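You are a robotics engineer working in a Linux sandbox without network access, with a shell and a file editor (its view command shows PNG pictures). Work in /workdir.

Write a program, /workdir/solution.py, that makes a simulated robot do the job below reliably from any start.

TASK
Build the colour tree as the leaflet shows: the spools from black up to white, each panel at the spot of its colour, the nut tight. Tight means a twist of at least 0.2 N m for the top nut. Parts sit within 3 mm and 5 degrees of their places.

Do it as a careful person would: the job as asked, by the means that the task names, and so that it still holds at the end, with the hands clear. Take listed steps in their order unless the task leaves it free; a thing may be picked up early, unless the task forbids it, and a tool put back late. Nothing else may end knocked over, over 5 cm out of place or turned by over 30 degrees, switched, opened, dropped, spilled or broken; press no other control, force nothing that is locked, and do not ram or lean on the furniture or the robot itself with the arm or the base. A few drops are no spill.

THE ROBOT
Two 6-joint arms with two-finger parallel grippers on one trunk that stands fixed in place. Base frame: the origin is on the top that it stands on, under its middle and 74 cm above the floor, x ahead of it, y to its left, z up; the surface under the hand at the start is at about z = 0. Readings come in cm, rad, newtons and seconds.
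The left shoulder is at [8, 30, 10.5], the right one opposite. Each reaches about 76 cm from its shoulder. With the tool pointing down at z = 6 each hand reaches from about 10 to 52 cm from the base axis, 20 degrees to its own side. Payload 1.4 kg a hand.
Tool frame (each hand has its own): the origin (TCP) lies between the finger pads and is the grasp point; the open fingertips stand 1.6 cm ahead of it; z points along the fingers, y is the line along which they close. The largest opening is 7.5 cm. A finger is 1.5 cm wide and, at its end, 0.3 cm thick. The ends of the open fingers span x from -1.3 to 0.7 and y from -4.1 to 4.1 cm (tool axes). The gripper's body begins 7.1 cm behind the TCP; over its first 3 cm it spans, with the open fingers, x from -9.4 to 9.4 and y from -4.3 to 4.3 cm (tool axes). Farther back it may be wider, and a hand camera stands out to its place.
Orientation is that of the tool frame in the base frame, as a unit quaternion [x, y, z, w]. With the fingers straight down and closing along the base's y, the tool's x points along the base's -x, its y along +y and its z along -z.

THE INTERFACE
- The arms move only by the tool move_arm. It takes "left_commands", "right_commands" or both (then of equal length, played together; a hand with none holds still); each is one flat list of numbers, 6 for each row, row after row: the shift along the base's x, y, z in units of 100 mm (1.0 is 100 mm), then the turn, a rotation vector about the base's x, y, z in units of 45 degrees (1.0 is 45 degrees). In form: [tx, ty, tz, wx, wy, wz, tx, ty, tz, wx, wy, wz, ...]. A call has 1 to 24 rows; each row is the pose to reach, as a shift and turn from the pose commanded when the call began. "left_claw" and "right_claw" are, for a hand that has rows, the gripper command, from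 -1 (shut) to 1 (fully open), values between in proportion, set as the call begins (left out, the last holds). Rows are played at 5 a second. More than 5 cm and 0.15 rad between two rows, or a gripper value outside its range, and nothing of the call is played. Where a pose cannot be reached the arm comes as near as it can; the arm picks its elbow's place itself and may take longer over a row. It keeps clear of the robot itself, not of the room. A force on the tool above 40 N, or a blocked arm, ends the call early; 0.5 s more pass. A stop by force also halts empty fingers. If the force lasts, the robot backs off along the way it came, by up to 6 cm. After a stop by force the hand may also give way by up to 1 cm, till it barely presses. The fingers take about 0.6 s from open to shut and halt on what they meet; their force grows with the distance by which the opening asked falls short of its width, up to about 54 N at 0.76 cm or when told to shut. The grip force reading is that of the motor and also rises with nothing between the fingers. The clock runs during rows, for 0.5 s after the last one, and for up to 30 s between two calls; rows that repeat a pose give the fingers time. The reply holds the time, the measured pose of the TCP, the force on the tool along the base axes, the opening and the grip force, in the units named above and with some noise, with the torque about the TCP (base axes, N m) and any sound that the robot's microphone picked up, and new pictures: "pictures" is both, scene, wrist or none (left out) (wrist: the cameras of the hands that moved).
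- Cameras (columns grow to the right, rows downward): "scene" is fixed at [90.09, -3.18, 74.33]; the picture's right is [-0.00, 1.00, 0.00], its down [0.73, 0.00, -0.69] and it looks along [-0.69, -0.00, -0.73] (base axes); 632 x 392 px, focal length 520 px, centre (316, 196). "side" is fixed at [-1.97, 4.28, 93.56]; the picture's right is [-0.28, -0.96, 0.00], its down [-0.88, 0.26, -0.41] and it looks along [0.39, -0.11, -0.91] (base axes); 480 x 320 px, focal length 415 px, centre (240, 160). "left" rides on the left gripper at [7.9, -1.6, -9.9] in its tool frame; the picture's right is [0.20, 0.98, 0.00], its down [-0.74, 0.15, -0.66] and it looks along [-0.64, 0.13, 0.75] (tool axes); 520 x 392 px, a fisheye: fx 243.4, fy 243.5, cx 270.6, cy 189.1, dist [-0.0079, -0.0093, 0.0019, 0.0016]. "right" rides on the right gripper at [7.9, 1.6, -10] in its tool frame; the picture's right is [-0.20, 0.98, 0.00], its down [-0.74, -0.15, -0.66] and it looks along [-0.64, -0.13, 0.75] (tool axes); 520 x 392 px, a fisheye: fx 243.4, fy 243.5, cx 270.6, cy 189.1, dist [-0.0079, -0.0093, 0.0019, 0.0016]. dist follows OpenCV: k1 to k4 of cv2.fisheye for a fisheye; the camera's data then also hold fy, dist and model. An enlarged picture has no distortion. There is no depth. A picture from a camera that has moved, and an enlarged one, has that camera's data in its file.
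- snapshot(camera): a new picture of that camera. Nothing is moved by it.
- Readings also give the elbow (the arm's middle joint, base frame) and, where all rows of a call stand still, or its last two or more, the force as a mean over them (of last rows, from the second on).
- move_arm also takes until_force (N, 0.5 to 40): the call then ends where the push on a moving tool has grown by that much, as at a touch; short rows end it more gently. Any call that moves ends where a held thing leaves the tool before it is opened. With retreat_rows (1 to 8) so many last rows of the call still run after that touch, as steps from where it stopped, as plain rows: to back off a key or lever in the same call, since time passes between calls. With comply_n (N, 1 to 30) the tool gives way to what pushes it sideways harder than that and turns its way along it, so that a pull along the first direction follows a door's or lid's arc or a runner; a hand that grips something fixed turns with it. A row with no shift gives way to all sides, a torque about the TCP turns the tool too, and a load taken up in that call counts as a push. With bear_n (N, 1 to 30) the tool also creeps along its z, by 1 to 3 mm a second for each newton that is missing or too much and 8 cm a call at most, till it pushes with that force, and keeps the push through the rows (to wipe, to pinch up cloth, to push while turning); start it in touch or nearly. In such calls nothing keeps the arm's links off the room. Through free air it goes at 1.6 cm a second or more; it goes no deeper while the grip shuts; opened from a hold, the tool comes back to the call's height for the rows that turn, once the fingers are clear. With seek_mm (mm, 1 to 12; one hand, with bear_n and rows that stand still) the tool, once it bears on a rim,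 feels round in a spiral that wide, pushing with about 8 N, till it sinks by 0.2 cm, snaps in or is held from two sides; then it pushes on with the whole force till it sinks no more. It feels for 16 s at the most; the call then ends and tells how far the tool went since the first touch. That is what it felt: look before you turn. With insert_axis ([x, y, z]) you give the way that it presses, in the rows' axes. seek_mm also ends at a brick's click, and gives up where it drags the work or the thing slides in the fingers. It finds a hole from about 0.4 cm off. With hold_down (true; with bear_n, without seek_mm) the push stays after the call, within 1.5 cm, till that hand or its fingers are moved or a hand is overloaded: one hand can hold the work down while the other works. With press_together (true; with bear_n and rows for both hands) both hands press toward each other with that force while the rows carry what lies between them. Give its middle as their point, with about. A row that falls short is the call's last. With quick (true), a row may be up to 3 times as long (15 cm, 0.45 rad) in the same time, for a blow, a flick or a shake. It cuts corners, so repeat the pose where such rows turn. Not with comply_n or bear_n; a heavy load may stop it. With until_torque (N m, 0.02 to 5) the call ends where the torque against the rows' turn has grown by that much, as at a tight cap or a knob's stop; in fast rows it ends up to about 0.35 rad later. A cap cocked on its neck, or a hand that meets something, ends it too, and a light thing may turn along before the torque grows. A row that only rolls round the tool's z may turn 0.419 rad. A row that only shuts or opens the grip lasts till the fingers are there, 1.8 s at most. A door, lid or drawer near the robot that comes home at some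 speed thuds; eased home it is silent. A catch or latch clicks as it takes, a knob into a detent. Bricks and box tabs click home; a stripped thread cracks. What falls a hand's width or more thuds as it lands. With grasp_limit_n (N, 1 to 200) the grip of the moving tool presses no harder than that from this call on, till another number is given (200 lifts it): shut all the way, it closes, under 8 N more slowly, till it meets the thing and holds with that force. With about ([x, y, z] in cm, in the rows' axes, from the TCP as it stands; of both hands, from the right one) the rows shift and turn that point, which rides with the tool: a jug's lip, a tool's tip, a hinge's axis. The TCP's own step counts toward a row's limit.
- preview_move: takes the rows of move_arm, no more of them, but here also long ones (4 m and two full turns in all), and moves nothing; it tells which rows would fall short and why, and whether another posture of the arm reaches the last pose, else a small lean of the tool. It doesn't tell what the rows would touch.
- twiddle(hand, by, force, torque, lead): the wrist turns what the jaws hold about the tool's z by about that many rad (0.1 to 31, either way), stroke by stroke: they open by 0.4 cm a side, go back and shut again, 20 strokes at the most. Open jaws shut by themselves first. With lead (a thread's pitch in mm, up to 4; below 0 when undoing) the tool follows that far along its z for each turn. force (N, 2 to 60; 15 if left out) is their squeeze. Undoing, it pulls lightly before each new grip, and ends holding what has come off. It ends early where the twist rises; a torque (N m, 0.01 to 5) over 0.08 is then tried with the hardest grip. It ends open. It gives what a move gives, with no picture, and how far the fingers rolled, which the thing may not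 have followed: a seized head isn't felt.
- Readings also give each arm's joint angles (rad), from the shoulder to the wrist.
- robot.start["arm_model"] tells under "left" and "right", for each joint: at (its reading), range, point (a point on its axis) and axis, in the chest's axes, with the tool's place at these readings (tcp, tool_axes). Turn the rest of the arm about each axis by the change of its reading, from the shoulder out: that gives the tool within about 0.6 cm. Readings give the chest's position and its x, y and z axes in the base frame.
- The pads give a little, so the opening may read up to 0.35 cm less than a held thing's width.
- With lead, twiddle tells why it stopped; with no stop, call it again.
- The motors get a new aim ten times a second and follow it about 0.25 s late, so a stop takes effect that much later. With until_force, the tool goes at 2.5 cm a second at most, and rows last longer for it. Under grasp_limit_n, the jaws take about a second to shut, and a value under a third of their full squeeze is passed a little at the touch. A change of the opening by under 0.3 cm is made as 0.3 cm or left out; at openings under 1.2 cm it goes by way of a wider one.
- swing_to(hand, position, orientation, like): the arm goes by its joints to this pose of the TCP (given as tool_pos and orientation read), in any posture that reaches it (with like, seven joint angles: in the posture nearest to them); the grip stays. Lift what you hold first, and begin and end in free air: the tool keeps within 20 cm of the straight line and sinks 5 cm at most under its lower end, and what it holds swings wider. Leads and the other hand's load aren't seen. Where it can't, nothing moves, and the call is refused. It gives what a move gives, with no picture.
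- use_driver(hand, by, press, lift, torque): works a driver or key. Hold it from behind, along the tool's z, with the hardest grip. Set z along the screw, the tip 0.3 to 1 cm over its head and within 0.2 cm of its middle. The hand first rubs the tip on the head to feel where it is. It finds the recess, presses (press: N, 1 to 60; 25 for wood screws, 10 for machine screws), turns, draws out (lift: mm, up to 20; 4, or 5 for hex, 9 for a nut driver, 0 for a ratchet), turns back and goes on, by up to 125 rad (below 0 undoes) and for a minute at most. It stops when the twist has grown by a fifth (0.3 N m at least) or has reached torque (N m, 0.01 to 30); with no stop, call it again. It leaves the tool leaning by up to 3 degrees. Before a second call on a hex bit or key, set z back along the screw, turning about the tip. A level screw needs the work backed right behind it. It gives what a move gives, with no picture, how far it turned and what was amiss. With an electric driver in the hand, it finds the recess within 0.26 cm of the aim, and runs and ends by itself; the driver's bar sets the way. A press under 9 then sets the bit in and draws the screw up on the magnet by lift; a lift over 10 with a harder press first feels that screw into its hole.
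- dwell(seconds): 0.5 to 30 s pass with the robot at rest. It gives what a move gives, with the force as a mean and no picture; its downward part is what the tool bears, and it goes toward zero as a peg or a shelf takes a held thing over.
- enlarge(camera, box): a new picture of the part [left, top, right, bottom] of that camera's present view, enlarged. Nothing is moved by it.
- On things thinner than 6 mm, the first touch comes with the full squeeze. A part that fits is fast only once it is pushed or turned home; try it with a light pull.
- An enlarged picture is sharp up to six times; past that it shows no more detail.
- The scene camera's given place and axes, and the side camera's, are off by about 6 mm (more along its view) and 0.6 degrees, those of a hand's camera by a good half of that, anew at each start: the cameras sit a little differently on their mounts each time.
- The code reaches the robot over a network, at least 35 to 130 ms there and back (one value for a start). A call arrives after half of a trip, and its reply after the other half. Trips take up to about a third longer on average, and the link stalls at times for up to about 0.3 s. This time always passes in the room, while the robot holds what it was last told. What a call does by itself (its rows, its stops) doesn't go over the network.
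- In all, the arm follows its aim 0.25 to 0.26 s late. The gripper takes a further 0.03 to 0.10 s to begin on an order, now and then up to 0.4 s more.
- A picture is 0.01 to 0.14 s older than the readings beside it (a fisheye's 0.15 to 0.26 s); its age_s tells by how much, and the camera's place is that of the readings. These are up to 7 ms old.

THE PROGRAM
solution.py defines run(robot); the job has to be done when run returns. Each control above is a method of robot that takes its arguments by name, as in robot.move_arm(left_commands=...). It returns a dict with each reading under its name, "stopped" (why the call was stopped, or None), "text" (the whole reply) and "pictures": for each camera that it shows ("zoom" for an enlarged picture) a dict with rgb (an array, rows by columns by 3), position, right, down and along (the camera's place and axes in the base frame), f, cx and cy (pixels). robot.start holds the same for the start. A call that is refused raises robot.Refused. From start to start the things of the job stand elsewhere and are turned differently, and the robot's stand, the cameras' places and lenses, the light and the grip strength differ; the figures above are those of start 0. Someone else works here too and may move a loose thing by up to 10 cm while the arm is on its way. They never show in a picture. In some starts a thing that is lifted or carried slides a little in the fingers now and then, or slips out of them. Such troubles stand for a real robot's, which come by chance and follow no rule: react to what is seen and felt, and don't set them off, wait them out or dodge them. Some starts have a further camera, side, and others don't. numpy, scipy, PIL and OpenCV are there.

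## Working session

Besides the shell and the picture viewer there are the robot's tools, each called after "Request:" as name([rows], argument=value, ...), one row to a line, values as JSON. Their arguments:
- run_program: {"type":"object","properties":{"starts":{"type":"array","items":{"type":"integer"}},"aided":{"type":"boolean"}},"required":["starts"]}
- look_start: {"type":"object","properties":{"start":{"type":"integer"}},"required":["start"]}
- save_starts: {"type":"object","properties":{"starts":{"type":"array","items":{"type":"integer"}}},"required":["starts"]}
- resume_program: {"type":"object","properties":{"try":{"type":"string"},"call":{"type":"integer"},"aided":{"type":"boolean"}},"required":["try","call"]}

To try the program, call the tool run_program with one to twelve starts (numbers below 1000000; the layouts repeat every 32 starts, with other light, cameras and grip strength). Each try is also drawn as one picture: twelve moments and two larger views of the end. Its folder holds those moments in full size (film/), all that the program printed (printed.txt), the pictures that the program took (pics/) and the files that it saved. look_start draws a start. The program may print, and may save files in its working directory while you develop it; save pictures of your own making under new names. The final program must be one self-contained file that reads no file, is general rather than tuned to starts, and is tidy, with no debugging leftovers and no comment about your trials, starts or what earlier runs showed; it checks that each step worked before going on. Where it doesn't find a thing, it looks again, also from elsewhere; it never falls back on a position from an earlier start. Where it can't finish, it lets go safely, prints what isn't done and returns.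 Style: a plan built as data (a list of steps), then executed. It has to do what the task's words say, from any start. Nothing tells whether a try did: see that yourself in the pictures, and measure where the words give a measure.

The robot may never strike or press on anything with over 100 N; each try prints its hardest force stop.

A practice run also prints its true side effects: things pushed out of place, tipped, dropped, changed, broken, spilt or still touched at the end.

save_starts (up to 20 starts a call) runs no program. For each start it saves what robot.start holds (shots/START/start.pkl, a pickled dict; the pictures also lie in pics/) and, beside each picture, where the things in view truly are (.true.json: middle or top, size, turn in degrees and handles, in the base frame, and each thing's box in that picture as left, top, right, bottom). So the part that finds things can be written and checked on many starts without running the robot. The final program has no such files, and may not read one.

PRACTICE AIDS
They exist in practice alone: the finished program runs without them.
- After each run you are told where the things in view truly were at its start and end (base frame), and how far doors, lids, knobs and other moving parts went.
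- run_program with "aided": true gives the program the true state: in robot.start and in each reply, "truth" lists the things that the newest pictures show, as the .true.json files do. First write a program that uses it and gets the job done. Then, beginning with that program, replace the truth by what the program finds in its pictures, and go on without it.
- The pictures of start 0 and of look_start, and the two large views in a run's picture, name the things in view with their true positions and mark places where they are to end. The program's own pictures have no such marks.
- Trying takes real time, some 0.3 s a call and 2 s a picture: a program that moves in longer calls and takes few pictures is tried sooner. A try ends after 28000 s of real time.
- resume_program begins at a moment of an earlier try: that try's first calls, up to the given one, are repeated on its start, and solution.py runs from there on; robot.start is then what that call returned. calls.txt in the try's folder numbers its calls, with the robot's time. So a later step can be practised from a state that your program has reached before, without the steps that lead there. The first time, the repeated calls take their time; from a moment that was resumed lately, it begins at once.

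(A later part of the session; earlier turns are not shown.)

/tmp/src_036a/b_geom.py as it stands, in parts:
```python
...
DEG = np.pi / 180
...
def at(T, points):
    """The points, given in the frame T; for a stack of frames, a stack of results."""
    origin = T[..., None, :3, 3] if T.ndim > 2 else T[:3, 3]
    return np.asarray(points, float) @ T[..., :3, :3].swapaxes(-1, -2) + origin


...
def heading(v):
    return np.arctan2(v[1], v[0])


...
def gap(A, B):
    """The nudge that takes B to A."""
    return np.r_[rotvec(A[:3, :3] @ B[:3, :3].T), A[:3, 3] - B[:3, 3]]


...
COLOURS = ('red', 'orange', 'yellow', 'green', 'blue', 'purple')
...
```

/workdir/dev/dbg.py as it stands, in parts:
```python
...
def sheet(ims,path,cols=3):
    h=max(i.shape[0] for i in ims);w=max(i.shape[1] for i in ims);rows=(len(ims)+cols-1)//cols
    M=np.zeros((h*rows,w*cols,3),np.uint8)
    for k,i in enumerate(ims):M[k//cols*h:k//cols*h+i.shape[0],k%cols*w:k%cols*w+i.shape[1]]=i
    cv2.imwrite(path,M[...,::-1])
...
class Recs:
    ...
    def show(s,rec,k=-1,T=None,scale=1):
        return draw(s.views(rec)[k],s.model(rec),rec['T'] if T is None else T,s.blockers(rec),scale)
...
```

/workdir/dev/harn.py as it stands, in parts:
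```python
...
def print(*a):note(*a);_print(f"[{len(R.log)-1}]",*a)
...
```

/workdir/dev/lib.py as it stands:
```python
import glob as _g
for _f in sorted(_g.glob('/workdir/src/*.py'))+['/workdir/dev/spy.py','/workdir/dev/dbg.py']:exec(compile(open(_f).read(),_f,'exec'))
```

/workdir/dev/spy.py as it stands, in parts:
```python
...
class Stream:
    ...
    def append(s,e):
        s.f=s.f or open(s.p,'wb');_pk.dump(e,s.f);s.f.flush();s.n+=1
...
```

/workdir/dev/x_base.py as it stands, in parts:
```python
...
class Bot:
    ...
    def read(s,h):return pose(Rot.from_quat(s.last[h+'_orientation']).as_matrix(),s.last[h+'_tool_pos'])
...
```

Request:
run_program(starts=[41,38,66,70,40], aided=true)

```text
start 41: the program ran to its end; ended at 3346 s after 2411 calls; force stops 0; side effects: none; picture: runs/036_start41/film.png
truly, at the start (base frame, cm): colour tree foot middle [34.0, 6.9, 8.2], turned 87.0 degrees; black spool middle [28.4, -8.4, 1.2], turned -79.0 degrees; dark grey spool middle [14.7, 5.0, 1.2], turned -141.0 degrees; middle grey spool middle [24.0, -20.9, 1.2], turned 13.0 degrees; light grey spool middle [20.9, -2.5, 1.2], turned 144.0 degrees; white spool middle [21.0, 7.1, 1.2], turned -41.0 degrees; red colour panel middle [44.4, -16.7, 7.4], turned 28.0 degrees; orange colour panel middle [44.8, 26.8, 7.4], turned -24.0 degrees; yellow colour panel middle [47.3, -22.2, 7.4], turned 28.0 degrees; green colour panel middle [41.5, -11.2, 7.4], turned 28.0 degrees; blue colour panel middle [42.4, 21.1, 7.4], turned -24.0 degrees; purple colour panel middle [47.4, 32.6, 7.3], turned -24.0 degrees; top disc middle [38.0, 45.1, 0.4], turned 51.0 degrees; top nut middle [16.0, -22.4, 0.9], turned 123.0 degrees; slotted stand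 middle [43.6, 27.1, 1.1], turned -24.0 degrees; slotted stand middle [43.4, -17.5, 1.1], turned 28.0 degrees
truly, at the end (base frame, cm): colour tree foot middle [34.0, 6.9, 8.2], turned 87.0 degrees; black spool middle [33.9, 6.9, 3.8], turned -128.0 degrees; dark grey spool middle [33.9, 6.9, 6.2], turned -32.0 degrees; middle grey spool middle [33.9, 6.9, 8.6], turned 28.0 degrees; light grey spool middle [34.0, 6.9, 11.0], turned 87.0 degrees; white spool middle [34.0, 6.9, 13.3], turned -64.0 degrees; red colour panel middle [34.2, 12.8, 7.8], turned 88.0 degrees; orange colour panel middle [29.1, 10.2, 7.8], turned 147.0 degrees; yellow colour panel middle [28.8, 4.2, 7.8], turned -153.0 degrees; green colour panel middle [33.9, 1.1, 7.8], turned -93.0 degrees; blue colour panel middle [38.9, 3.8, 7.8], turned -32.0 degrees; purple colour panel middle [39.2, 9.6, 7.8], turned 28.0 degrees; top disc middle [34.0, 6.9, 14.9], turned 42.0 degrees; top nut middle [34.0, 6.9, 16.2], turned -124.0 degrees; slotted stand middle [43.8, 27.0, 1.1], turned -23.0 degrees
[1263] Trouble with "put the blue panel in its slot": it does not go in
[1723] Trouble with "put the blue panel in its slot": it does not go in
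[2411] The colour tree is built.

start 38: the program ran to its end; ended at 1721 s after 1026 calls; force stops 0; side effects: none; picture: runs/036_start38/film.png
truly, at the start (base frame, cm): colour tree foot middle [20.6, -5.8, 8.2], turned 175.0 degrees; black spool middle [13.9, -18.6, 1.2], turned 44.0 degrees; dark grey spool middle [45.7, -7.9, 1.2], turned -57.0 degrees; middle grey spool middle [23.5, -31.2, 1.2], turned 22.0 degrees; light grey spool middle [35.6, -16.1, 1.2], turned -100.0 degrees; white spool middle [20.9, 8.8, 1.2], turned -25.0 degrees; red colour panel middle [43.6, -36.8, 7.4], turned 0.0 degrees; orange colour panel middle [42.6, 21.4, 7.4], turned 13.0 degrees; yellow colour panel middle [43.6, -43.0, 7.4], turned 0.0 degrees; green colour panel middle [43.6, -30.3, 7.4], turned 0.0 degrees; blue colour panel middle [44.0, 15.4, 7.4], turned 13.0 degrees; purple colour panel middle [41.3, 27.5, 7.4], turned 13.0 degrees; top disc middle [5.5, 12.8, 0.4], turned 105.0 degrees; top nut middle [19.5, -49.2, 0.9], turned -46.0 degrees; slotted stand middle [42.4, -36.8, 1.1], turned 0.0 degrees; slotted stand middle [41.5, 20.9, 1.1], turned 13.0 degrees
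truly, at the end (base frame, cm): colour tree foot middle [20.6, -5.8, 8.2], turned 175.0 degrees; black spool middle [19.9, -10.3, 3.8], turned 38.0 degrees; dark grey spool middle [45.7, -7.9, 1.2], turned -57.0 degrees; middle grey spool middle [23.5, -31.2, 1.2], turned 22.0 degrees; light grey spool middle [35.6, -16.1, 1.2], turned -100.0 degrees; white spool middle [20.9, 8.8, 1.2], turned -25.0 degrees; red colour panel middle [43.7, -36.8, 7.4], turned 0.0 degrees; orange colour panel middle [42.6, 21.4, 7.4], turned 13.0 degrees; yellow colour panel middle [23.0, -11.1, 7.8], turned -66.0 degrees; green colour panel middle [43.7, -30.3, 7.3], turned 0.0 degrees; blue colour panel middle [44.0, 15.4, 7.4], turned 13.0 degrees; purple colour panel middle [41.3, 27.5, 7.4], turned 13.0 degrees; top disc middle [5.5, 12.8, 0.4], turned 105.0 degrees; top nut middle [19.5, -49.2, 0.9], turned -46.0 degrees; slotted stand middle [41.5, 20.9, 1.1], turned 13.0 degrees; leaflet middle [63.2, -7.6, 13.3], turned -84.0 degrees
[100] Trouble with "black": dropped
[185] Trouble with "black": it is not where it was
[308] Trouble with "black": it is not to be found
[393] Trouble with "black": it is not where it was
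[521] Trouble with "black": it is not to be found
[588] Trouble with "yellow": dropped
[741] Trouble with "yellow": dropped

start 66: the program ran to its end; ended at 1676 s after 963 calls; force stops 0; side effects: none; picture: runs/036_start66/film.png
truly, at the start (base frame, cm): colour tree foot middle [37.4, 19.3, 8.2], turned 78.0 degrees; black spool middle [18.8, 1.1, 1.2], turned -24.0 degrees; dark grey spool middle [16.5, 29.0, 1.2], turned 12.0 degrees; middle grey spool middle [20.2, -13.1, 1.2], turned -97.0 degrees; light grey spool middle [28.8, 5.1, 1.2], turned -96.0 degrees; white spool middle [30.9, 34.5, 1.2], turned 122.0 degrees; red colour panel middle [41.8, -5.3, 7.4], turned 0.0 degrees; orange colour panel middle [41.5, 44.3, 7.4], turned -4.0 degrees; yellow colour panel middle [41.8, -11.4, 7.4], turned 0.0 degrees; green colour panel middle [41.8, 0.9, 7.4], turned 0.0 degrees; blue colour panel middle [41.1, 38.1, 7.4], turned -4.0 degrees; purple colour panel middle [41.9, 50.5, 7.4], turned -4.0 degrees; top disc middle [12.2, 48.2, 0.4], turned -82.0 degrees; top nut middle [14.1, -6.5, 0.9], turned 57.0 degrees; slotted stand middle [40.2, 44.1, 1.1], turned -4.0 degrees; leaflet middle [59.8, 12.2, 13.3], turned -93.0 degrees
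truly, at the end (base frame, cm): 
[99] Trouble with "nut": dropped
[182] Trouble with "nut": no hand can reach it
[263] Trouble with "nut": no hand can reach it
[344] Trouble with "nut": no hand can reach it
[425] Trouble with "nut": no hand can reach it
[493] Trouble with "orange": dropped
[595] Trouble with "orange": no hand can reach it
[722] Trouble with "orange": it is not to be found
[825] Trouble with "orange": no hand can reach it
[839] Trouble with "disc": dropped

start 70: the program ran to its end; ended at 992 s after 650 calls; force stops 0; side effects: none; picture: runs/036_start70/film.png
truly, at the start (base frame, cm): colour tree foot middle [20.6, -5.8, 8.2], turned 175.0 degrees; black spool middle [13.9, -18.6, 1.2], turned 44.0 degrees; dark grey spool middle [45.7, -7.9, 1.2], turned -57.0 degrees; middle grey spool middle [23.5, -31.2, 1.2], turned 22.0 degrees; light grey spool middle [35.6, -16.1, 1.2], turned -100.0 degrees; white spool middle [20.9, 8.8, 1.2], turned -25.0 degrees; red colour panel middle [43.6, -36.8, 7.4], turned 0.0 degrees; orange colour panel middle [42.6, 21.4, 7.4], turned 13.0 degrees; yellow colour panel middle [43.6, -43.0, 7.4], turned 0.0 degrees; green colour panel middle [43.6, -30.2, 7.3], turned 0.0 degrees; blue colour panel middle [44.0, 15.4, 7.4], turned 13.0 degrees; purple colour panel middle [41.3, 27.5, 7.4], turned 13.0 degrees; top disc middle [5.5, 12.8, 0.4], turned 105.0 degrees; top nut middle [19.5, -49.2, 0.9], turned -46.0 degrees; slotted stand middle [42.4, -36.8, 1.1], turned 0.0 degrees; slotted stand middle [41.5, 20.9, 1.1], turned 13.0 degrees
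truly, at the end (base frame, cm): colour tree foot middle [20.6, -5.8, 8.2], turned 175.0 degrees; black spool middle [13.9, -18.6, 1.2], turned 44.0 degrees; dark grey spool middle [45.7, -7.9, 1.2], turned -57.0 degrees; middle grey spool middle [23.5, -31.2, 1.2], turned 22.0 degrees; light grey spool middle [35.6, -16.1, 1.2], turned -100.0 degrees; white spool middle [22.5, 11.2, 1.2], turned -133.0 degrees; red colour panel middle [14.8, -5.2, 7.8], turned 175.0 degrees; orange colour panel middle [42.6, 21.4, 7.4], turned 13.0 degrees; yellow colour panel middle [43.6, -43.0, 7.4], turned 0.0 degrees; green colour panel middle [43.7, -30.2, 7.3], turned 0.0 degrees; blue colour panel middle [44.0, 15.4, 7.4], turned 13.0 degrees; purple colour panel middle [41.3, 27.5, 7.4], turned 13.0 degrees; top disc middle [-0.4, 16.4, 0.4], turned 106.0 degrees; top nut middle [19.5, -49.2, 0.9], turned -46.0 degrees; slotted stand middle [41.5, 20.9, 1.1], turned 13.0 degrees
[99] Trouble with "disc": the fingers did not get hold of it
[196] Trouble with "disc": the right arm fell short
[202] Trouble with "disc": the right arm fell short
[207] Trouble with "red": the right arm fell short
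[318] Trouble with "red": dropped
[529] Trouble with "white": dropped

start 40: the program ran to its end; ended at 1128 s after 893 calls; force stops 0; side effects: none; picture: runs/036_start40/film.png
truly, at the start (base frame, cm): colour tree foot middle [36.7, -28.3, 8.2], turned -16.0 degrees; black spool middle [14.6, -37.7, 1.2], turned -70.0 degrees; dark grey spool middle [15.8, -20.6, 1.2], turned 68.0 degrees; middle grey spool middle [17.3, -48.2, 1.2], turned 26.0 degrees; light grey spool middle [25.0, -47.3, 1.2], turned -30.0 degrees; white spool middle [9.8, -16.9, 1.2], turned 2.0 degrees; red colour panel middle [41.5, -57.1, 7.4], turned 52.0 degrees; orange colour panel middle [36.9, -4.9, 7.4], turned -38.0 degrees; yellow colour panel middle [46.4, -60.9, 7.4], turned 52.0 degrees; green colour panel middle [36.7, -53.2, 7.4], turned 52.0 degrees; blue colour panel middle [33.0, -9.7, 7.4], turned -38.0 degrees; purple colour panel middle [40.7, 0.0, 7.4], turned -38.0 degrees; top disc middle [15.9, -3.2, 0.4], turned -115.0 degrees; top nut middle [17.5, -57.3, 0.9], turned -43.0 degrees; slotted stand middle [41.0, -58.2, 1.1], turned 52.0 degrees; slotted stand middle [35.7, -4.3, 1.1], turned -38.0 degrees
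truly, at the end (base frame, cm): colour tree foot middle [36.7, -28.3, 8.2], turned -16.0 degrees; black spool middle [14.6, -37.7, 1.2], turned -70.0 degrees; dark grey spool middle [15.8, -20.6, 1.2], turned 68.0 degrees; middle grey spool middle [17.3, -48.2, 1.2], turned 26.0 degrees; light grey spool middle [25.0, -47.3, 1.2], turned -30.0 degrees; white spool middle [9.8, -16.9, 1.2], turned 2.0 degrees; red colour panel middle [42.4, -30.0, 7.8], turned -16.0 degrees; orange colour panel middle [40.9, -24.3, 7.8], turned 44.0 degrees; yellow colour panel middle [46.5, -60.9, 7.4], turned 52.0 degrees; green colour panel middle [31.1, -26.7, 7.8], turned 164.0 degrees; blue colour panel middle [32.6, -32.5, 7.8], turned -136.0 degrees; purple colour panel middle [38.1, -34.0, 7.8], turned -76.0 degrees; top disc middle [15.9, -3.2, 0.4], turned -115.0 degrees; top nut middle [17.5, -57.3, 0.9], turned -43.0 degrees; slotted stand middle [41.1, -58.3, 1.1], turned 52.0 degrees
[726] Trouble with "put the yellow panel in its slot": no hand can reach it
[812] Trouble with "put the yellow panel in its slot": no hand can reach it
[893] Trouble with "put the yellow panel in its slot": no hand can reach it
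[893] Not done: put the yellow panel in its slot
```

```bash
cd /workdir; grep -n "grid\|> \|tap lag\|Trouble" runs/036_start41/notes.txt | cut -c1-260
```

```text
2:[0] > raise the hands
3:[2] > find the parts
5:[84] > put the black spool on the rod
10:[111] grid first -0.01
11:[157] grid (-0.02,-0.30)0.52 (-0.03,-0.27)0.56 (0.05,-0.23)-0.06 (-0.00,-0.11)-0.01 (0.02,-0.10)-0.09 (0.01,-0.02)-0.09 (-0.06,0.08)-0.02 (0.02,0.12)0.01 (0.02,0.18)-0.07 (-0.01,0.31)-0.01 (-0.04,0.37)0.04
13:[193] grid (-0.31,0.10)0.51 (-0.23,0.06)0.07 (-0.12,0.12)-0.04 (0.04,0.04)-0.04 (0.11,0.10)-0.15 (0.24,0.11)0.66 (0.34,0.08)0.63
16:[208]   tap lag -0.12 Fz 1 [-0.11 -0.01 -0.67]
18:[217] > put the dark grey spool on the rod
23:[243]   tap lag 0.08 Fz 0 [-0.03  0.01 -0.59]
25:[252] > put the middle grey spool on the rod
31:[285]   tap lag -0.13 Fz 1 [-0.06  0.02 -0.79]
33:[296] > put the light grey spool on the rod
38:[324]   tap lag 0.03 Fz 1 [-0.03  0.   -0.65]
40:[332] > put the white spool on the rod
45:[361]   tap lag -0.01 Fz 2 [-0.03 -0.01 -0.62]
47:[368] > put the yellow panel in its slot
62:[444] grid first 0.06
63:[493] grid (-0.06,-0.37)0.64 (0.00,-0.22)0.65 (0.01,-0.24)0.70 (0.00,-0.17)0.02 (-0.03,-0.08)0.12 (0.01,-0.00)-0.01 (-0.03,0.07)0.11 (0.02,0.14)0.70 (-0.04,0.19)0.09 (-0.01,0.27)0.72 (-0.03,0.33)0.62
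65:[538] grid (-0.33,-0.03)0.64 (-0.24,0.06)0.53 (-0.16,-0.04)0.61 (-0.03,0.07)-0.00 (0.11,0.08)0.05 (0.25,0.00)0.19 (0.38,0.01)0.32
68:[570]   tap lag 0.16 Fz 0 [-0.02 -0.03 -0.58]
70:[585] > put the orange panel in its slot
91:[685]   tap lag 0.05 Fz 1 [ 0.04  0.   -0.6 ]
93:[698] > put the red panel in its slot
103:[764]   tap lag -0.1 Fz 1 [-0.03 -0.06 -0.65]
105:[777] > put the purple panel in its slot
115:[837]   tap lag 0.63 Fz 13 [ 0.1   0.03 -0.05]
118:[858]   tap lag 0.02 Fz 1 [ 0.09  0.26 -0.66]
120:[869] > put the blue panel in its slot
131:[939] grid first 0.53
132:[981] grid (-0.01,-0.31)0.51 (-0.03,-0.27)0.58 (-0.00,-0.21)0.55 (-0.01,-0.17)0.47 (0.05,-0.06)0.52 (-0.03,-0.01)0.57 (-0.04,0.04)0.50 (0.02,0.09)0.57 (-0.02,0.21)0.54 (0.03,0.27)0.46 (0.07,0.34)0.32
134:[1033] grid (-0.36,-0.00)0.59 (-0.17,-0.00)0.55 (-0.08,-0.03)0.57 (0.00,0.06)0.56 (-0.01,-0.05)0.54 (0.15,0.03)0.59 (0.45,-0.01)0.53
137:[1055]   tap lag 0.48 Fz 11 [ 0.02 -0.02 -0.14]
139:[1067]   tap lag 0.52 Fz 10 [ 0.35  0.06 -0.13]
141:[1081]   tap lag 0.48 Fz 11 [ 0.15 -0.1  -0.1 ]
143:[1096]   tap lag 0.29 Fz 9 [ 0.03  0.29 -0.29]
145:[1113]   tap lag 0.56 Fz 12 [ 0.3  -0.27 -0.1 ]
148:[1137]   tap lag 0.51 Fz 12 [ 0.59  0.07 -0.11]
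151:[1162]   tap lag 0.54 Fz 11 [ 0.22 -0.06 -0.09]
154:[1186]   tap lag 0.59 Fz 11 [ 0.71 -0.24 -0.06]
158:[1219]   tap lag 0.53 Fz 10 [ 0.28  0.13 -0.07]
161:[1245]   tap lag 0.53 Fz 9 [ 0.29  0.3  -0.16]
163:[1262]   tap lag 0.65 Fz 10 [ 0.33 -0.38 -0.1 ]
164:[1263] Trouble with "put the blue panel in its slot": it does not go in
173:[1402] grid first 0.44
174:[1447] grid (0.05,-0.35)0.41 (-0.01,-0.31)0.46 (-0.01,-0.19)0.53 (-0.03,-0.14)0.54 (-0.02,-0.11)0.46 (-0.01,0.02)0.46 (0.00,0.06)0.52 (-0.00,0.15)0.54 (0.00,0.24)0.46 (0.01,0.29)0.50 (0.00,0.35)0.37
176:[1488] grid (-0.38,-0.05)0.59 (-0.24,0.04)0.55 (-0.14,-0.01)0.43 (-0.04,-0.01)0.45 (0.13,0.01)0.37 (0.25,-0.02)0.53 (0.33,0.00)0.45
179:[1510]   tap lag 0.43 Fz 9 [ 0.6  -0.15 -0.14]
181:[1524]   tap lag 0.5 Fz 8 [ 0.47 -0.01 -0.18]
184:[1548]   tap lag 0.54 Fz 8 [ 0.69 -0.19 -0.15]
187:[1572]   tap lag 0.55 Fz 7 [ 0.64  0.17 -0.18]
190:[1594]   tap lag 0.63 Fz 8 [ 0.76 -0.41 -0.13]
193:[1622]   tap lag 0.54 Fz 6 [ 0.73 -0.08 -0.15]
196:[1648]   tap lag 0.49 Fz 7 [ 0.43 -0.12 -0.19]
199:[1671]   tap lag 0.5 Fz 7 [ 0.81 -0.29 -0.13]
201:[1686]   tap lag 0.5 Fz 6 [ 0.49  0.08 -0.15]
204:[1707]   tap lag 0.29 Fz 5 [ 0.1   0.49 -0.34]
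206:[1722]   tap lag 0.49 Fz 5 [ 0.68 -0.41 -0.13]
207:[1723] Trouble with "put the blue panel in its slot": it does not go in
227:[1899] grid first 0.11
228:[1949] grid (0.05,-0.33)0.61 (0.03,-0.32)0.63 (0.01,-0.25)0.67 (-0.02,-0.16)0.69 (0.01,-0.07)0.71 (-0.00,-0.05)0.06 (-0.01,0.07)0.04 (0.03,0.14)-0.13 (0.04,0.20)-0.13 (-0.02,0.31)0.70 (0.06,0.35)0.55
230:[1992] grid (-0.34,0.11)0.63 (-0.27,0.10)0.67 (-0.17,0.10)0.68 (0.04,0.10)-0.13 (0.13,0.07)0.01 (0.25,0.10)-0.06 (0.35,0.12)0.69
233:[2020]   tap lag 0.16 Fz 0 [ 0.05  0.01 -0.53]
235:[2032] > put the green panel in its slot
256:[2126]   tap lag 0.04 Fz 1 [ 0.02  0.04 -0.59]
258:[2140] > put the disc on the rod
264:[2175]   tap lag 0.05 Fz 1 [-0.1  -0.01 -0.63]
266:[2181] > screw the nut on tight
271:[2214]   tap lag 0.53 Fz 9 [ 0.05 -0.02  0.01]
273:[2349] > see that the red panel still stands upright
275:[2357] > see that the orange panel still stands upright
280:[2384] > see that the yellow panel still stands upright
282:[2389] > see that the green panel still stands upright
284:[2396] > see that the blue panel still stands upright
286:[2403] > see that the purple panel still stands upright
288:[2410] > clear the hands
```

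```bash
cd /workdir; export OMP_NUM_THREADS=1 OPENBLAS_NUM_THREADS=1; sed -n 120,137p runs/036_start41/notes.txt | cut -c1-150 | grep -v grid; cat dev/m31.py; sed -n 60,90p dev/dbg.py; cat src/d_vision.py
```

```text
[869] > put the blue panel in its slot
[875]  look l 0.66/240 [-0.   0.1  0. ] err[ 0.31  0.12 -0.09] tilt 1.5/2 yaw 0.3
[878]  look ss 0.78/92 0.77/72 [-0.2 -0.2  0. ] err[ 0.14 -0.02 -0.08] tilt 1.8/2 yaw 0.1
[880]  loc l 0.68/228 [-0.2 -0.2  0. ] err[ 0.18  0.02 -0.06] tilt 2.1/2 yaw 0.2
[886]  empty True 0.91/34 cant 0.2
[887]  look ss 0.88/89 [ 0.  -0.1  0.1] err[0.13 0.04 0.1 ] tilt 1.2/1 yaw -0.7
[889]  loc l 0.65/218 [-0.  -0.1  0. ] err[0.07 0.03 0.06] tilt 1.2/1 yaw -0.7
[903]   w 0.00/0 4 [ 1.52 -0.37  3.03] [-0.   0.1 -0.7] Fz -1
[915]   w 0.14/54 2 [-0.01  0.21  1.83] [-0.4  0.4  1.3] Fz 1
[925]   w 0.43/36 2 [-0.02  0.19  1.74] [-0.9  0.3  1.5] Fz 2
[935]   w 0.37/60 2 [-0.03 -0.1   1.78] [-0.7  0.3 -0.3] Fz 1
[990]   w 0.36/48 2 [-0.11  0.32  2.  ] [-0.6  0.8 -0.7] Fz 1
[1042]   w 0.25/48 2 [-0.45  0.1   2.03] [0.2 4.1 0.7] Fz 1
[1053]   w 0.18/36 2 [-0.06 -0.07  1.88] [-0.2  0.5  0.5] Fz 1
[1055]   tap lag 0.48 Fz 11 [ 0.02 -0.02 -0.14]
# m31.py RUN a b name : the fits of a thing between two calls, last two views of each
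exec(open('/workdir/dev/lib.py').read())
R=Recs(sys.argv[1]);ims=[];a,b=int(sys.argv[2]),int(sys.argv[3])
for rec in R.r:
    if a<=rec['call']<=b:
        cam=R.log[rec['views'][0][0]][1]['camera'];t=rec['truth']
        print(rec['call'],cam,rec['name'],round(rec['support'],2),rec['T'][:3,3],round(heading(rec['T'][:3,0])/DEG,1),t and (t['centre'],t['yaw'],t['tilt']))
        if rec['name']==sys.argv[4]:
            for k in (-2,-1):ims.append(cv2.resize(R.show(rec,k%len(rec['views'])),(520,392)))
sheet(ims[:6],'/tmp/a.png',2)
    def show(s,rec,k=-1,T=None,scale=1):
        return draw(s.views(rec)[k],s.model(rec),rec['T'] if T is None else T,s.blockers(rec),scale)
def state(run,tag,call=None):
    """scene as dumped, with the readings of the last move up to call"""
    g={};exec(open('/workdir/dev/harn.py').read().split('def restore')[1].split('def run(')[0].join(['def restore','']),globals())
    log=load(run);rd=[e[2] for e in log[:(call or len(log))+1] if isinstance(e[2],dict) and 'time' in e[2] and 'left_tool_pos' in e[2]][-1]
    return restore(Stub(rd),f'/workdir/runs/{run}/state_{tag}.pkl')
def nearest(arm,q,opening=None,cargo=None):
    sc=arm.scene
    named=[(n,moved(SHAPE[n],T)) for n,T in sc.lying.items()]+[('stand',[s for T in sc.stands.values() for s in moved(STAND,T)]),('fix',FIXTURES),('leaf',sc.fixtures[len(FIXTURES):]),('table',[TABLE]),('other',sc.other(arm).solids())]
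    return sorted((round(float(arm.clearance(q[None],s,opening,cargo)[0]),2),n) for n,s in named)[:3]
Stub.Refused=KeyError
Stub.preview_move=lambda s,**k:dict(text='')
def album(run,tag,a,b):
    """the surveys of calls a..b, with the cameras' errors as dumped in a state; and the truths seen in them"""
    sc=state(run,tag,a);log=load(run);sv=[];th={}
    for i in range(a,b+1):
        n,k,r=log[i]
        if not isinstance(r,dict):continue
        for t in r.get('truth') or []:th[t['name']]=t
        if n=='move_arm':sc.readings=r
        if n in('snapshot','enlarge'):
            cam=next(c for c in sc.arms+sc.fixed if c.name==k['camera'])
            if n=='enlarge' and cam in sc.arms and k['box']!=[140,0,400,200]:continue
            sv.append(record(cam,View(pic(list(r['pictures'].values())[0]),cam.place(cam.errors)@inv(cam.given()))))
    return sc,sv,th

# ---------------------------------------------------------------- pictures

class View:
    """A picture with its camera. `fix` takes the camera's given pose to the believed one."""

    def __init__(self, picture, fix=np.eye(4)):
        self.rgb = np.array(picture['rgb'], np.uint8)
        u, _, v = np.linalg.svd(np.c_[picture['right'], picture['down'], picture['along']])
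        self.given = pose(picture['position'], u @ v)
        self.T = fix @ self.given
        self.f = np.array([picture['f'], picture.get('fy', picture['f'])], float)
        self.c = np.array([picture['cx'], picture['cy']]) - 0.5
        self.bend = np.r_[picture['dist'][::-1], 1] if picture.get('model') == 'fisheye' else None
        self.size = np.array(self.rgb.shape[1::-1])

    @property
    def eye(self):
        return self.T[:3, 3]

    def pixel(self, points):
        P = (np.asarray(points, float) - self.eye) @ self.T[:3, :3]
        if self.bend is None:
            return P[..., :2] / np.maximum(P[..., 2:], 1e-3) * self.f + self.c
        r = norm(P[..., :2], axis=-1, keepdims=True) + 1e-9
        a = np.arctan2(r, P[..., 2:])
        return P[..., :2] / r * a * np.polyval(self.bend, a * a) * self.f + self.c

    def ray(self, pixels):
        m = (np.asarray(pixels, float) - self.c) / self.f
        if self.bend is None:
            return unit(np.concatenate([m, np.ones_like(m[..., :1])], -1)) @ self.T[:3, :3].T
        a = d = norm(m, axis=-1, keepdims=True) + 1e-9
        for _ in range(4):
            a = d / np.polyval(self.bend, a * a)
        return np.concatenate([m / d * np.sin(a), np.cos(a)], -1) @ self.T[:3, :3].T

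    def on_level(self, pixels, z):
        d = self.ray(pixels)
        return self.eye + d * (z - self.eye[2]) / np.minimum(d[..., 2:], -1e-3)

    def holds(self, pixels, margin=2):
        inside = ((pixels > margin) & (pixels < self.size - 1 - margin)).all(-1)
        if self.bend is not None:
            inside &= norm(pixels - self.size / 2, axis=-1) < 0.485 * self.size[0]
        return inside

    def colour(self, pixels, blur=0.7):
        return sample(blurred(self, blur), pixels)


@functools.lru_cache(8)
def blurred(view, blur):
    return cv2.GaussianBlur(np.float32(view.rgb), (0, 0), blur)


def sample(image, pixels):
    uv = np.asarray(pixels, np.float32)
    got = cv2.remap(image, uv.reshape(-1, uv.shape[-2], 2), None, cv2.INTER_LINEAR, borderMode=cv2.BORDER_REPLICATE)
    return got.reshape(uv.shape[:-1] + got.shape[2:])


def brightness(rgb):
    return np.log(rgb.mean(-1) + 10)


def likeness(rgb, colour):
    """How much of the colour there is in each pixel, from 0 to 1."""
    hsv = cv2.cvtColor(np.float32(rgb).reshape(-1, 1, 3), cv2.COLOR_RGB2HSV).reshape(rgb.shape)
    hue, width, _ = TINT[colour]
    off = np.square(((hsv[..., 0] - hue + 180) % 360 - 180) / width)
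    return hsv[..., 1] * hsv[..., 2] / (hsv[..., 2] + 12) * np.exp(-0.5 * np.square(off.clip(0, 9)))


def contrast(kind, inner, outer):
    """How well two colours suit the two sides of an edge of this kind; about 1 is good."""
    if kind in COLOURS:
        tint = likeness(inner, kind) / min(0.2, 0.6 * TINT[kind][2])
        gain = tint - likeness(outer, kind) / min(0.2, 0.6 * TINT[kind][2])
        return np.maximum(gain, contrast('any', inner, outer).clip(0, 1) * tint.clip(0, 1) * (0.7 + gain).clip(0, 0.7))
    if kind == 'any':
        step = np.log(inner + 10) - np.log(outer + 10)
        return np.hypot(step.mean(-1), 2 * (step[..., 0] - step[..., 2])) / 0.2
    step = brightness(inner) - brightness(outer)
    return dict(spot=step / 0.4, light=step / 0.12, dark=-step / 0.2)[kind]


# ---------------------------------------------------------------- edge models
# An edge is (kind, points, tangents, outward directions), in the frame of its thing.

def line_edge(kind, a, b, outward, step=0.4):
    a, b = np.array(a, float), np.array(b, float)
    n = max(2, int(round(norm(b - a) / step)))
    P = a + (b - a) * ((np.arange(n) + 0.75) / (n + 0.5))[:, None]
    return kind, P, np.tile(unit(b - a), (n, 1)), np.tile(np.array(outward, float), (n, 1))


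def ring_edge(kind, centre, radius, n, keep=None):
    a = (np.arange(n) + 0.5) * 2 * np.pi / n
    out = np.c_[np.cos(a), np.sin(a), np.zeros(n)]
    P = np.array(centre, float) + radius * out
    use = np.ones(n, bool) if keep is None else keep(P, out)
    return kind, P[use], np.cross(Z, out)[use], out[use]


def flank_edges(eye, radius, z0, z1, step=0.3):
    """The two outlines of an upright cylinder round the z axis."""
    half = np.arccos(min(1, radius / norm(eye[:2])))
    outs = [rz(heading(eye) + side * half) @ X for side in (-1, 1)]
    return [line_edge('any', o * radius + z0 * Z, o * radius + z1 * Z, o, step) for o in outs]


def slot_edges(middle, R, width):
    u, v = R[:, :2].T
    along, across = u * SLOT_L / 2, v * width / 2
    return [edge for s in (-1, 1) for edge in (
        line_edge('dark', middle - along + s * across, middle + along + s * across, s * v),
        line_edge('dark', middle + s * along - across / 2, middle + s * along + across / 2, s * u))]


def foot_edges(eye, filled):
    """The foot with its spots, its open slots and its rod."""
    edges = [ring_edge('any', FOOT_H * Z, FOOT_R - 0.08, 60, lambda P, o: ((eye - P) * o).sum(1) < -4),
             ring_edge('dark', 0.1 * Z, FOOT_R, 40, lambda P, o: ((eye - P) * o).sum(1) > 2),
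             ring_edge('any', ROD_TOP * Z, 0.3, 12),
             *flank_edges(eye, ROD_R, FOOT_H + 0.3, ROD_TOP - 1.4, 0.4),
             *flank_edges(eye, ROD_R - 0.03, ROD_TOP - 1.3, ROD_TOP - 0.3, 0.2)]
    for k, colour in enumerate(COLOURS):
        R = rz(k * np.pi / 3)
        edges.append(ring_edge('spot', R @ (SPOT_AT, 0, FOOT_H + 0.02), SPOT_R, 16))
        edges += [] if colour in filled else slot_edges(R @ (SLOT_AT, 0, FOOT_H), R, SLOT_W)
    return edges


def panel_edges(colour, eye):
    """The outline of a panel as seen from eye, and the pale lines between its cells."""
    near = np.sign(eye[1]) * THICK / 2 * Y
    face_seen = abs(eye[1]) > THICK / 2
    corners = np.insert(panel_outline(colour), 1, 0, axis=1)
    sides = list(zip(corners, np.roll(corners, -1, 0)))
    normals = [np.cross(Y, unit(b - a)) for a, b in sides]
    seen = [(eye - a) @ n > 0 for (a, _), n in zip(sides, normals)]
    edges = []
    for i, ((a, b), n) in enumerate(zip(sides, normals)):
        if seen[i]:
            edges.append(line_edge(colour, a - near, b - near, -unit(near) + n))
        if seen[i] != face_seen:
            edges.append(line_edge(colour, a + near, b + near, unit(near) + n))
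        if seen[i] != seen[i - 1]:
            edges.append(line_edge(colour, a - 0.8 * near, a + 0.8 * near, n + normals[i - 1], 0.13))
    if face_seen:
        cells, x0 = CELLS[colour], -TAB_W / 2
        for row in range(1, 5):
            a = np.array([x0, 0, TAB_H + row * CELL_H]) + near
            edges.append(line_edge('line', a + 0.2 * X, a + (min(cells[row - 1:row + 1]) * CELL_W - 0.2) * X, Z, 0.6))
        if abs(unit(eye - 7 * Z)[1]) > 0.3:
            for row, col in itertools.product(range(5), range(1, 5)):
                if col < cells[row]:
                    a = np.array([x0 + col * CELL_W, 0, TAB_H + row * CELL_H]) + near
                    edges.append(line_edge('line', a + 0.3 * Z, a + (CELL_H - 0.3) * Z, X, 0.9))
    return edges


def round_edges(name, eye):
    """The rims of a turned part that face the eye, and its flanks."""
    profile = np.array(PROFILE[name])
    normals = np.diff(profile, axis=0)[:, ::-1] * [1, -1]
    edges = [edge for (r, z0), (r1, z1) in zip(profile, profile[1:]) if r == r1
             for edge in flank_edges(eye, r, z0, z1, min(0.3, (z1 - z0) / 4))]
    for k, (r, z) in enumerate(profile):
        def seen(P, out):
            way = unit(eye - P)
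            return (np.c_[(way * out).sum(1), way[:, 2]] @ unit(normals[max(k - 1, 0):k + 1]).T > 0.03).any(1)
        edges.append(ring_edge('any', z * Z, r, int(12 * r) + 10, seen))
    return edges


def model_of(name):
    """A thing's edges as seen from an eye in its frame, with the solids that hide its own far side."""
    if name == 'empty slot':
        return lambda eye: (slot_edges(1.6 * Z, np.eye(3), 0.62), [])
    if name in COLOURS:
        return lambda eye: (panel_edges(name, eye), SHAPE[name])
    return lambda eye: (round_edges(name, eye), SHAPE[name] if name == 'nut' else [])


def tree_model(parts):
    """The foot with the parts that are on it, given by their poses in the foot's frame."""
    solids = SHAPE['foot'] + [solid for name, T in parts.items() for solid in moved(SHAPE[name], T)]
    shown = [name for name in COLOURS if name in parts] + [name for name in RADIUS if name in parts][-1:]

    def model(eye):
        edges = foot_edges(eye, parts)
        for name in shown:
            T = parts[name]
            edges += [(kind, at(T, P), D @ T[:3, :3].T, O @ T[:3, :3].T)
                      for kind, P, D, O in model_of(name)(at(inv(T), eye))[0]]
        return edges, solids
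    return model


# ---------------------------------------------------------------- fitting models to pictures

class Samples:
    """The visible edge points of a model in one view, with how a nudge moves them."""

    def __init__(self, view, model, T, blockers):
        edges, own = model(at(inv(T), view.eye))
        kinds = np.concatenate([[e[0]] * len(e[1]) for e in edges])
        P, D, O = (np.concatenate([e[k] for e in edges]) for k in (1, 2, 3))
        P, D, O = at(T, P), D @ T[:3, :3].T, O @ T[:3, :3].T
        uv = view.pixel(P)
        use = view.holds(uv, 4) & ((P - view.eye) @ view.T[:3, 2] > 1)
        use &= np.arange(len(P)) % np.ceil(0.5 / (norm(np.cross(D, unit(P - view.eye)), axis=1) + 0.05)) == 0
        use &= ~hidden(P, view.eye, moved(own, T) + list(blockers))
        P, D, O, self.uv, self.kinds = P[use], D[use], O[use], uv[use], kinds[use]
        slope = np.stack([view.pixel(P + 0.01 * e) - self.uv for e in np.eye(3)], -1) / 0.01
        self.along = unit(np.einsum('nij,nj->ni', slope, D))
        across = self.along[:, ::-1] * [1, -1]
        self.out = across * np.where(np.einsum('ni,nij,nj->n', across, slope, O) < 0, -1, 1)[:, None]
        self.J2 = np.concatenate([np.cross((P - T[:3, 3])[:, None], slope), slope], -1)
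        self.J = np.einsum('ni,nij->nj', self.out, self.J2)
        self.view = view

    def response(self, uv, width, blur=0.7):
        """How well the picture suits each edge if it lay at uv (points, trials, 2)."""
        step = self.out[:, None] * width
        inner, outer = self.view.colour(uv - step, blur), self.view.colour(uv + step, blur)
        got = np.zeros(uv.shape[:2], np.float32)
        for kind in set(self.kinds):
            k = self.kinds == kind
            if kind == 'line':
                middle = self.view.colour(uv[k], blur)
                got[k] = (np.log(middle.min(-1) + 10) - np.log(np.maximum(inner[k], outer[k]).min(-1) + 10)) / 0.15
            else:
                got[k] = contrast(kind, inner[k], outer[k])
        return got.clip(0, 1)

    def candidates(self, reach, count=3):
        """The best few edges along each point's normal: offsets in pixels, and weights."""
        s = np.arange(-reach - 1, reach + 1.1, 0.5)
        uv = self.uv[:, None] + self.out[:, None] * s[:, None]
        rgb = sum(self.view.colour(uv + self.along[:, None] * k) for k in (-1.2, 0, 1.2)) / 3
        slope = norm(np.roll(rgb, -1, 1) - np.roll(rgb, 1, 1), axis=-1)
        slope = np.where((self.kinds == 'line')[:, None], rgb.min(-1), slope)
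        a, b, c = slope[:, 1:-3], slope[:, 2:-2], slope[:, 3:-1]
        near_best = cv2.dilate(slope, np.ones((1, 9), np.uint8))[:, 2:-2]
        uv = uv[:, 2:-2]
        weight = self.response(uv, 2.0) * ((b >= a) & (b > c)) * self.view.holds(uv) * (b / (near_best + 1e-6)) ** 2
        offset = s[2:-2] + 0.25 * (a - c) / np.minimum(a - 2 * b + c, -1e-6)
        best = np.argsort(-weight * (1 - 0.2 * np.abs(s[2:-2]) / reach), 1)[:, :count]
        return np.take_along_axis(offset, best, 1), np.take_along_axis(weight, best, 1)


class Fit:
    """A pose found in pictures: `support` is the share of its visible edges that were met."""

    def __init__(self, T, cov, met=0.0, count=0, score=-np.inf):
        self.T, self.cov, self.count, self.score = T, cov, count, score
        self.support = met / max(count, 1)
        self.good = self.support > 0.4 and count > 25


def rough_poses(view, model, T, cov, blockers, count):
    """Slides the model over the picture and returns the poses at its best few places."""
    s = Samples(view, model, T, blockers)
    if len(s.uv) < 8:
        return []
    J = s.J2.mean(0)
    spread = J @ cov @ J.T
    reach = np.minimum(3 * np.sqrt(np.diag(spread)), 160)
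    if reach.max() < 5:
        return []
    step = max(1.5, np.sqrt(reach.prod()) / 24)
    grid = np.stack(np.meshgrid(*[np.arange(-r, r + step, step) for r in reach]), -1)
    nudges = grid.reshape(-1, 2) @ (cov @ J.T @ np.linalg.inv(spread)).T
    uv = s.uv[:, None] + np.einsum('nij,kj->nki', s.J2, nudges)
    score = (s.response(uv, max(2.0, step), round(0.5 * step, 1)) * view.holds(uv)).sum(0).reshape(grid.shape[:2])
    peaks = np.flatnonzero(score >= cv2.dilate(score, np.ones((5, 5), np.uint8)))
    return [nudged(T, nudges[k]) for k in peaks[np.argsort(-score.ravel()[peaks])][:count]]


def polish(views, model, T, prior, cov, blockers, reaches):
    """Pulls the model onto the edges near it, from many slightly different beginnings."""
    info = np.linalg.inv(cov)
    rng = np.random.default_rng(0)
    for reach in reaches:
        found = [s for s in (Samples(v, model, T, blockers) for v in views) if len(s.uv)]
        if sum(len(s.uv) for s in found) < 8:
            return Fit(prior, cov)
        J = np.concatenate([s.J for s in found])
        offset, weight = map(np.concatenate, zip(*[s.candidates(reach) for s in found]))
        home = gap(prior, T)
        wide = np.linalg.cholesky(np.linalg.inv(info + J.T @ J / len(J) * (5 / reach) ** 2))
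        d = rng.standard_normal((24 if reach > 4 else 1, 6)) @ wide.T
        d[0] = 0
        for sigma in np.geomspace(max(1.0, reach / 3), 0.7, 8):
            miss = offset - (d @ J.T)[..., None]
            w = weight * np.exp(-0.5 * (miss / sigma) ** 2)
            w = w / (w.sum(-1, keepdims=True) + 0.3) * 0.3 / sigma ** 2
            H = (J.T * w.sum(-1)[:, None]) @ J + info
            d = np.linalg.solve(H, ((w * offset).sum(-1) @ J + info @ home)[..., None])[..., 0]
        met = (weight * np.exp(-0.5 * (offset - (d @ J.T)[..., None]) ** 2)).max(-1).sum(-1)
        score = met - np.einsum('ki,ij,kj->k', d - home, info, d - home)
        k = score.argmax()
        T = nudged(T, d[k])
    return Fit(T, np.linalg.inv(H[k]), met[k], len(J), score[k])


def fit(views, model, prior, cov, blockers=(), tries=3):
    """The pose near `prior` at which a model suits the views best. The widest view comes first."""
    yaw = np.sqrt(cov[2, 2])
    guesses = [nudged(prior, k * cov[2] / yaw) for k in ((0, -1, 1, -2, 2) if yaw > 5 * DEG else (0,))]
    starts = [T for guess in guesses for T in [guess, *rough_poses(views[0], model, guess, cov, blockers, tries)]]
    best = max((polish(views[:1], model, T, prior, cov, blockers, (9, 4)) for T in starts), key=lambda f: f.score)
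    return polish(views, model, best.T, prior, cov, blockers, (8, 4, 3) if len(views) > 1 else (3,))


def learned(cov, slopes, prior, found, nudge):
    """What a fit, begun with the doubt `prior`, tells of unknowns that nudge its thing by `slopes`."""
    gain = cov @ slopes.T @ np.linalg.inv(prior)
    return gain @ nudge, cov - gain @ (prior - found.cov) @ gain.T


def refine(views, model, T, cov, blur, blockers, tries=3):
    """Betters a pose T and its doubt by views whose own errors blur it. Also gives the fit."""
    found = fit(views, model, T, cov + blur, blockers, tries)
    if found.good:
        step, cov = learned(cov, np.eye(6), cov + blur, found, gap(found.T, T))
        T = nudged(T, step)
    return T, cov, found


def agree(sightings, model, T, cov, blockers):
    """Betters a pose by several cameras' (views, blur), beginning with the one that sees most of it.
    If one of them then disagrees, the others get to begin. Gives a Fit with the support of them all."""
    sightings = sorted(sightings, key=lambda s: -sum(len(Samples(view, model, T, blockers).uv) for view in s[0]))
    results = [Fit(T, cov)]
    for first in range(len(sightings)):
        best, fits = (T, cov), []
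        for views, blur in sightings[first:] + sightings[:first]:
            *best, found = refine(views, model, *best, blur, blockers)
            fits.append(found)
        results.append(Fit(*best, sum(f.support * f.count for f in fits), sum(f.count for f in fits)))
        if all(f.good or f.count < 80 for f in fits):
            break
    return max(results, key=lambda f: f.support * f.count)
```

```bash
cd /workdir; export OMP_NUM_THREADS=1 OPENBLAS_NUM_THREADS=1; cat > dev/m39.py <<'E'
# m39.py RUN call : all fits made at that call, by the hands' cameras, drawn
exec(open('/workdir/dev/lib.py').read())
R=Recs(sys.argv[1]);ims=[];a,b=int(sys.argv[2]),int(sys.argv[3])
for rec in R.r:
    if a<=rec['call']<=b:
        cam=R.log[rec['views'][0][0]][1]['camera'];t=rec['truth']
        c=at(rec['T'],(2,0,6.75)) if rec['name'] in COLOURS else rec['T'][:3,3]
        print(rec['call'],cam,rec['name'],round(rec['support'],2),c,round(heading(rec['T'][:3,0])/DEG,1),'moved',gap(rec['T'],rec['prior'])[3:],t and (t['centre'],t['yaw'],t['tilt']),len(rec['views']))
        if rec['name']==sys.argv[4]:
            for k in range(len(rec['views']))[-3:]:ims.append(cv2.resize(R.show(rec,k),(520,392)))
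sheet(ims[:9],'/tmp/a.png',3)
E
python3 dev/m39.py 036_start41 927 935 blue
```

```text
931 left foot 0.53 [34.08  6.94 -0.02] 87.4 moved [ 0.08  0.06 -0.02] ([34.0, 6.9, 8.2], 87.0, 0) 4
935 right foot 0.76 [34.05  6.87 -0.  ] 87.2 moved [ 0.04 -0.01 -0.  ] ([34.0, 6.9, 8.2], 87.0, 0) 4
935 right blue 0.55 [38.96  3.67  9.6 ] -33.0 moved [-0.09 -0.08 -0.02] ([38.6, 3.2, 9.6], -35.0, 1) 4
935 left blue 0.37 [38.92  3.57  9.62] -33.0 moved [-0.01 -0.03  0.02] ([38.6, 3.2, 9.6], -35.0, 1) 4
```

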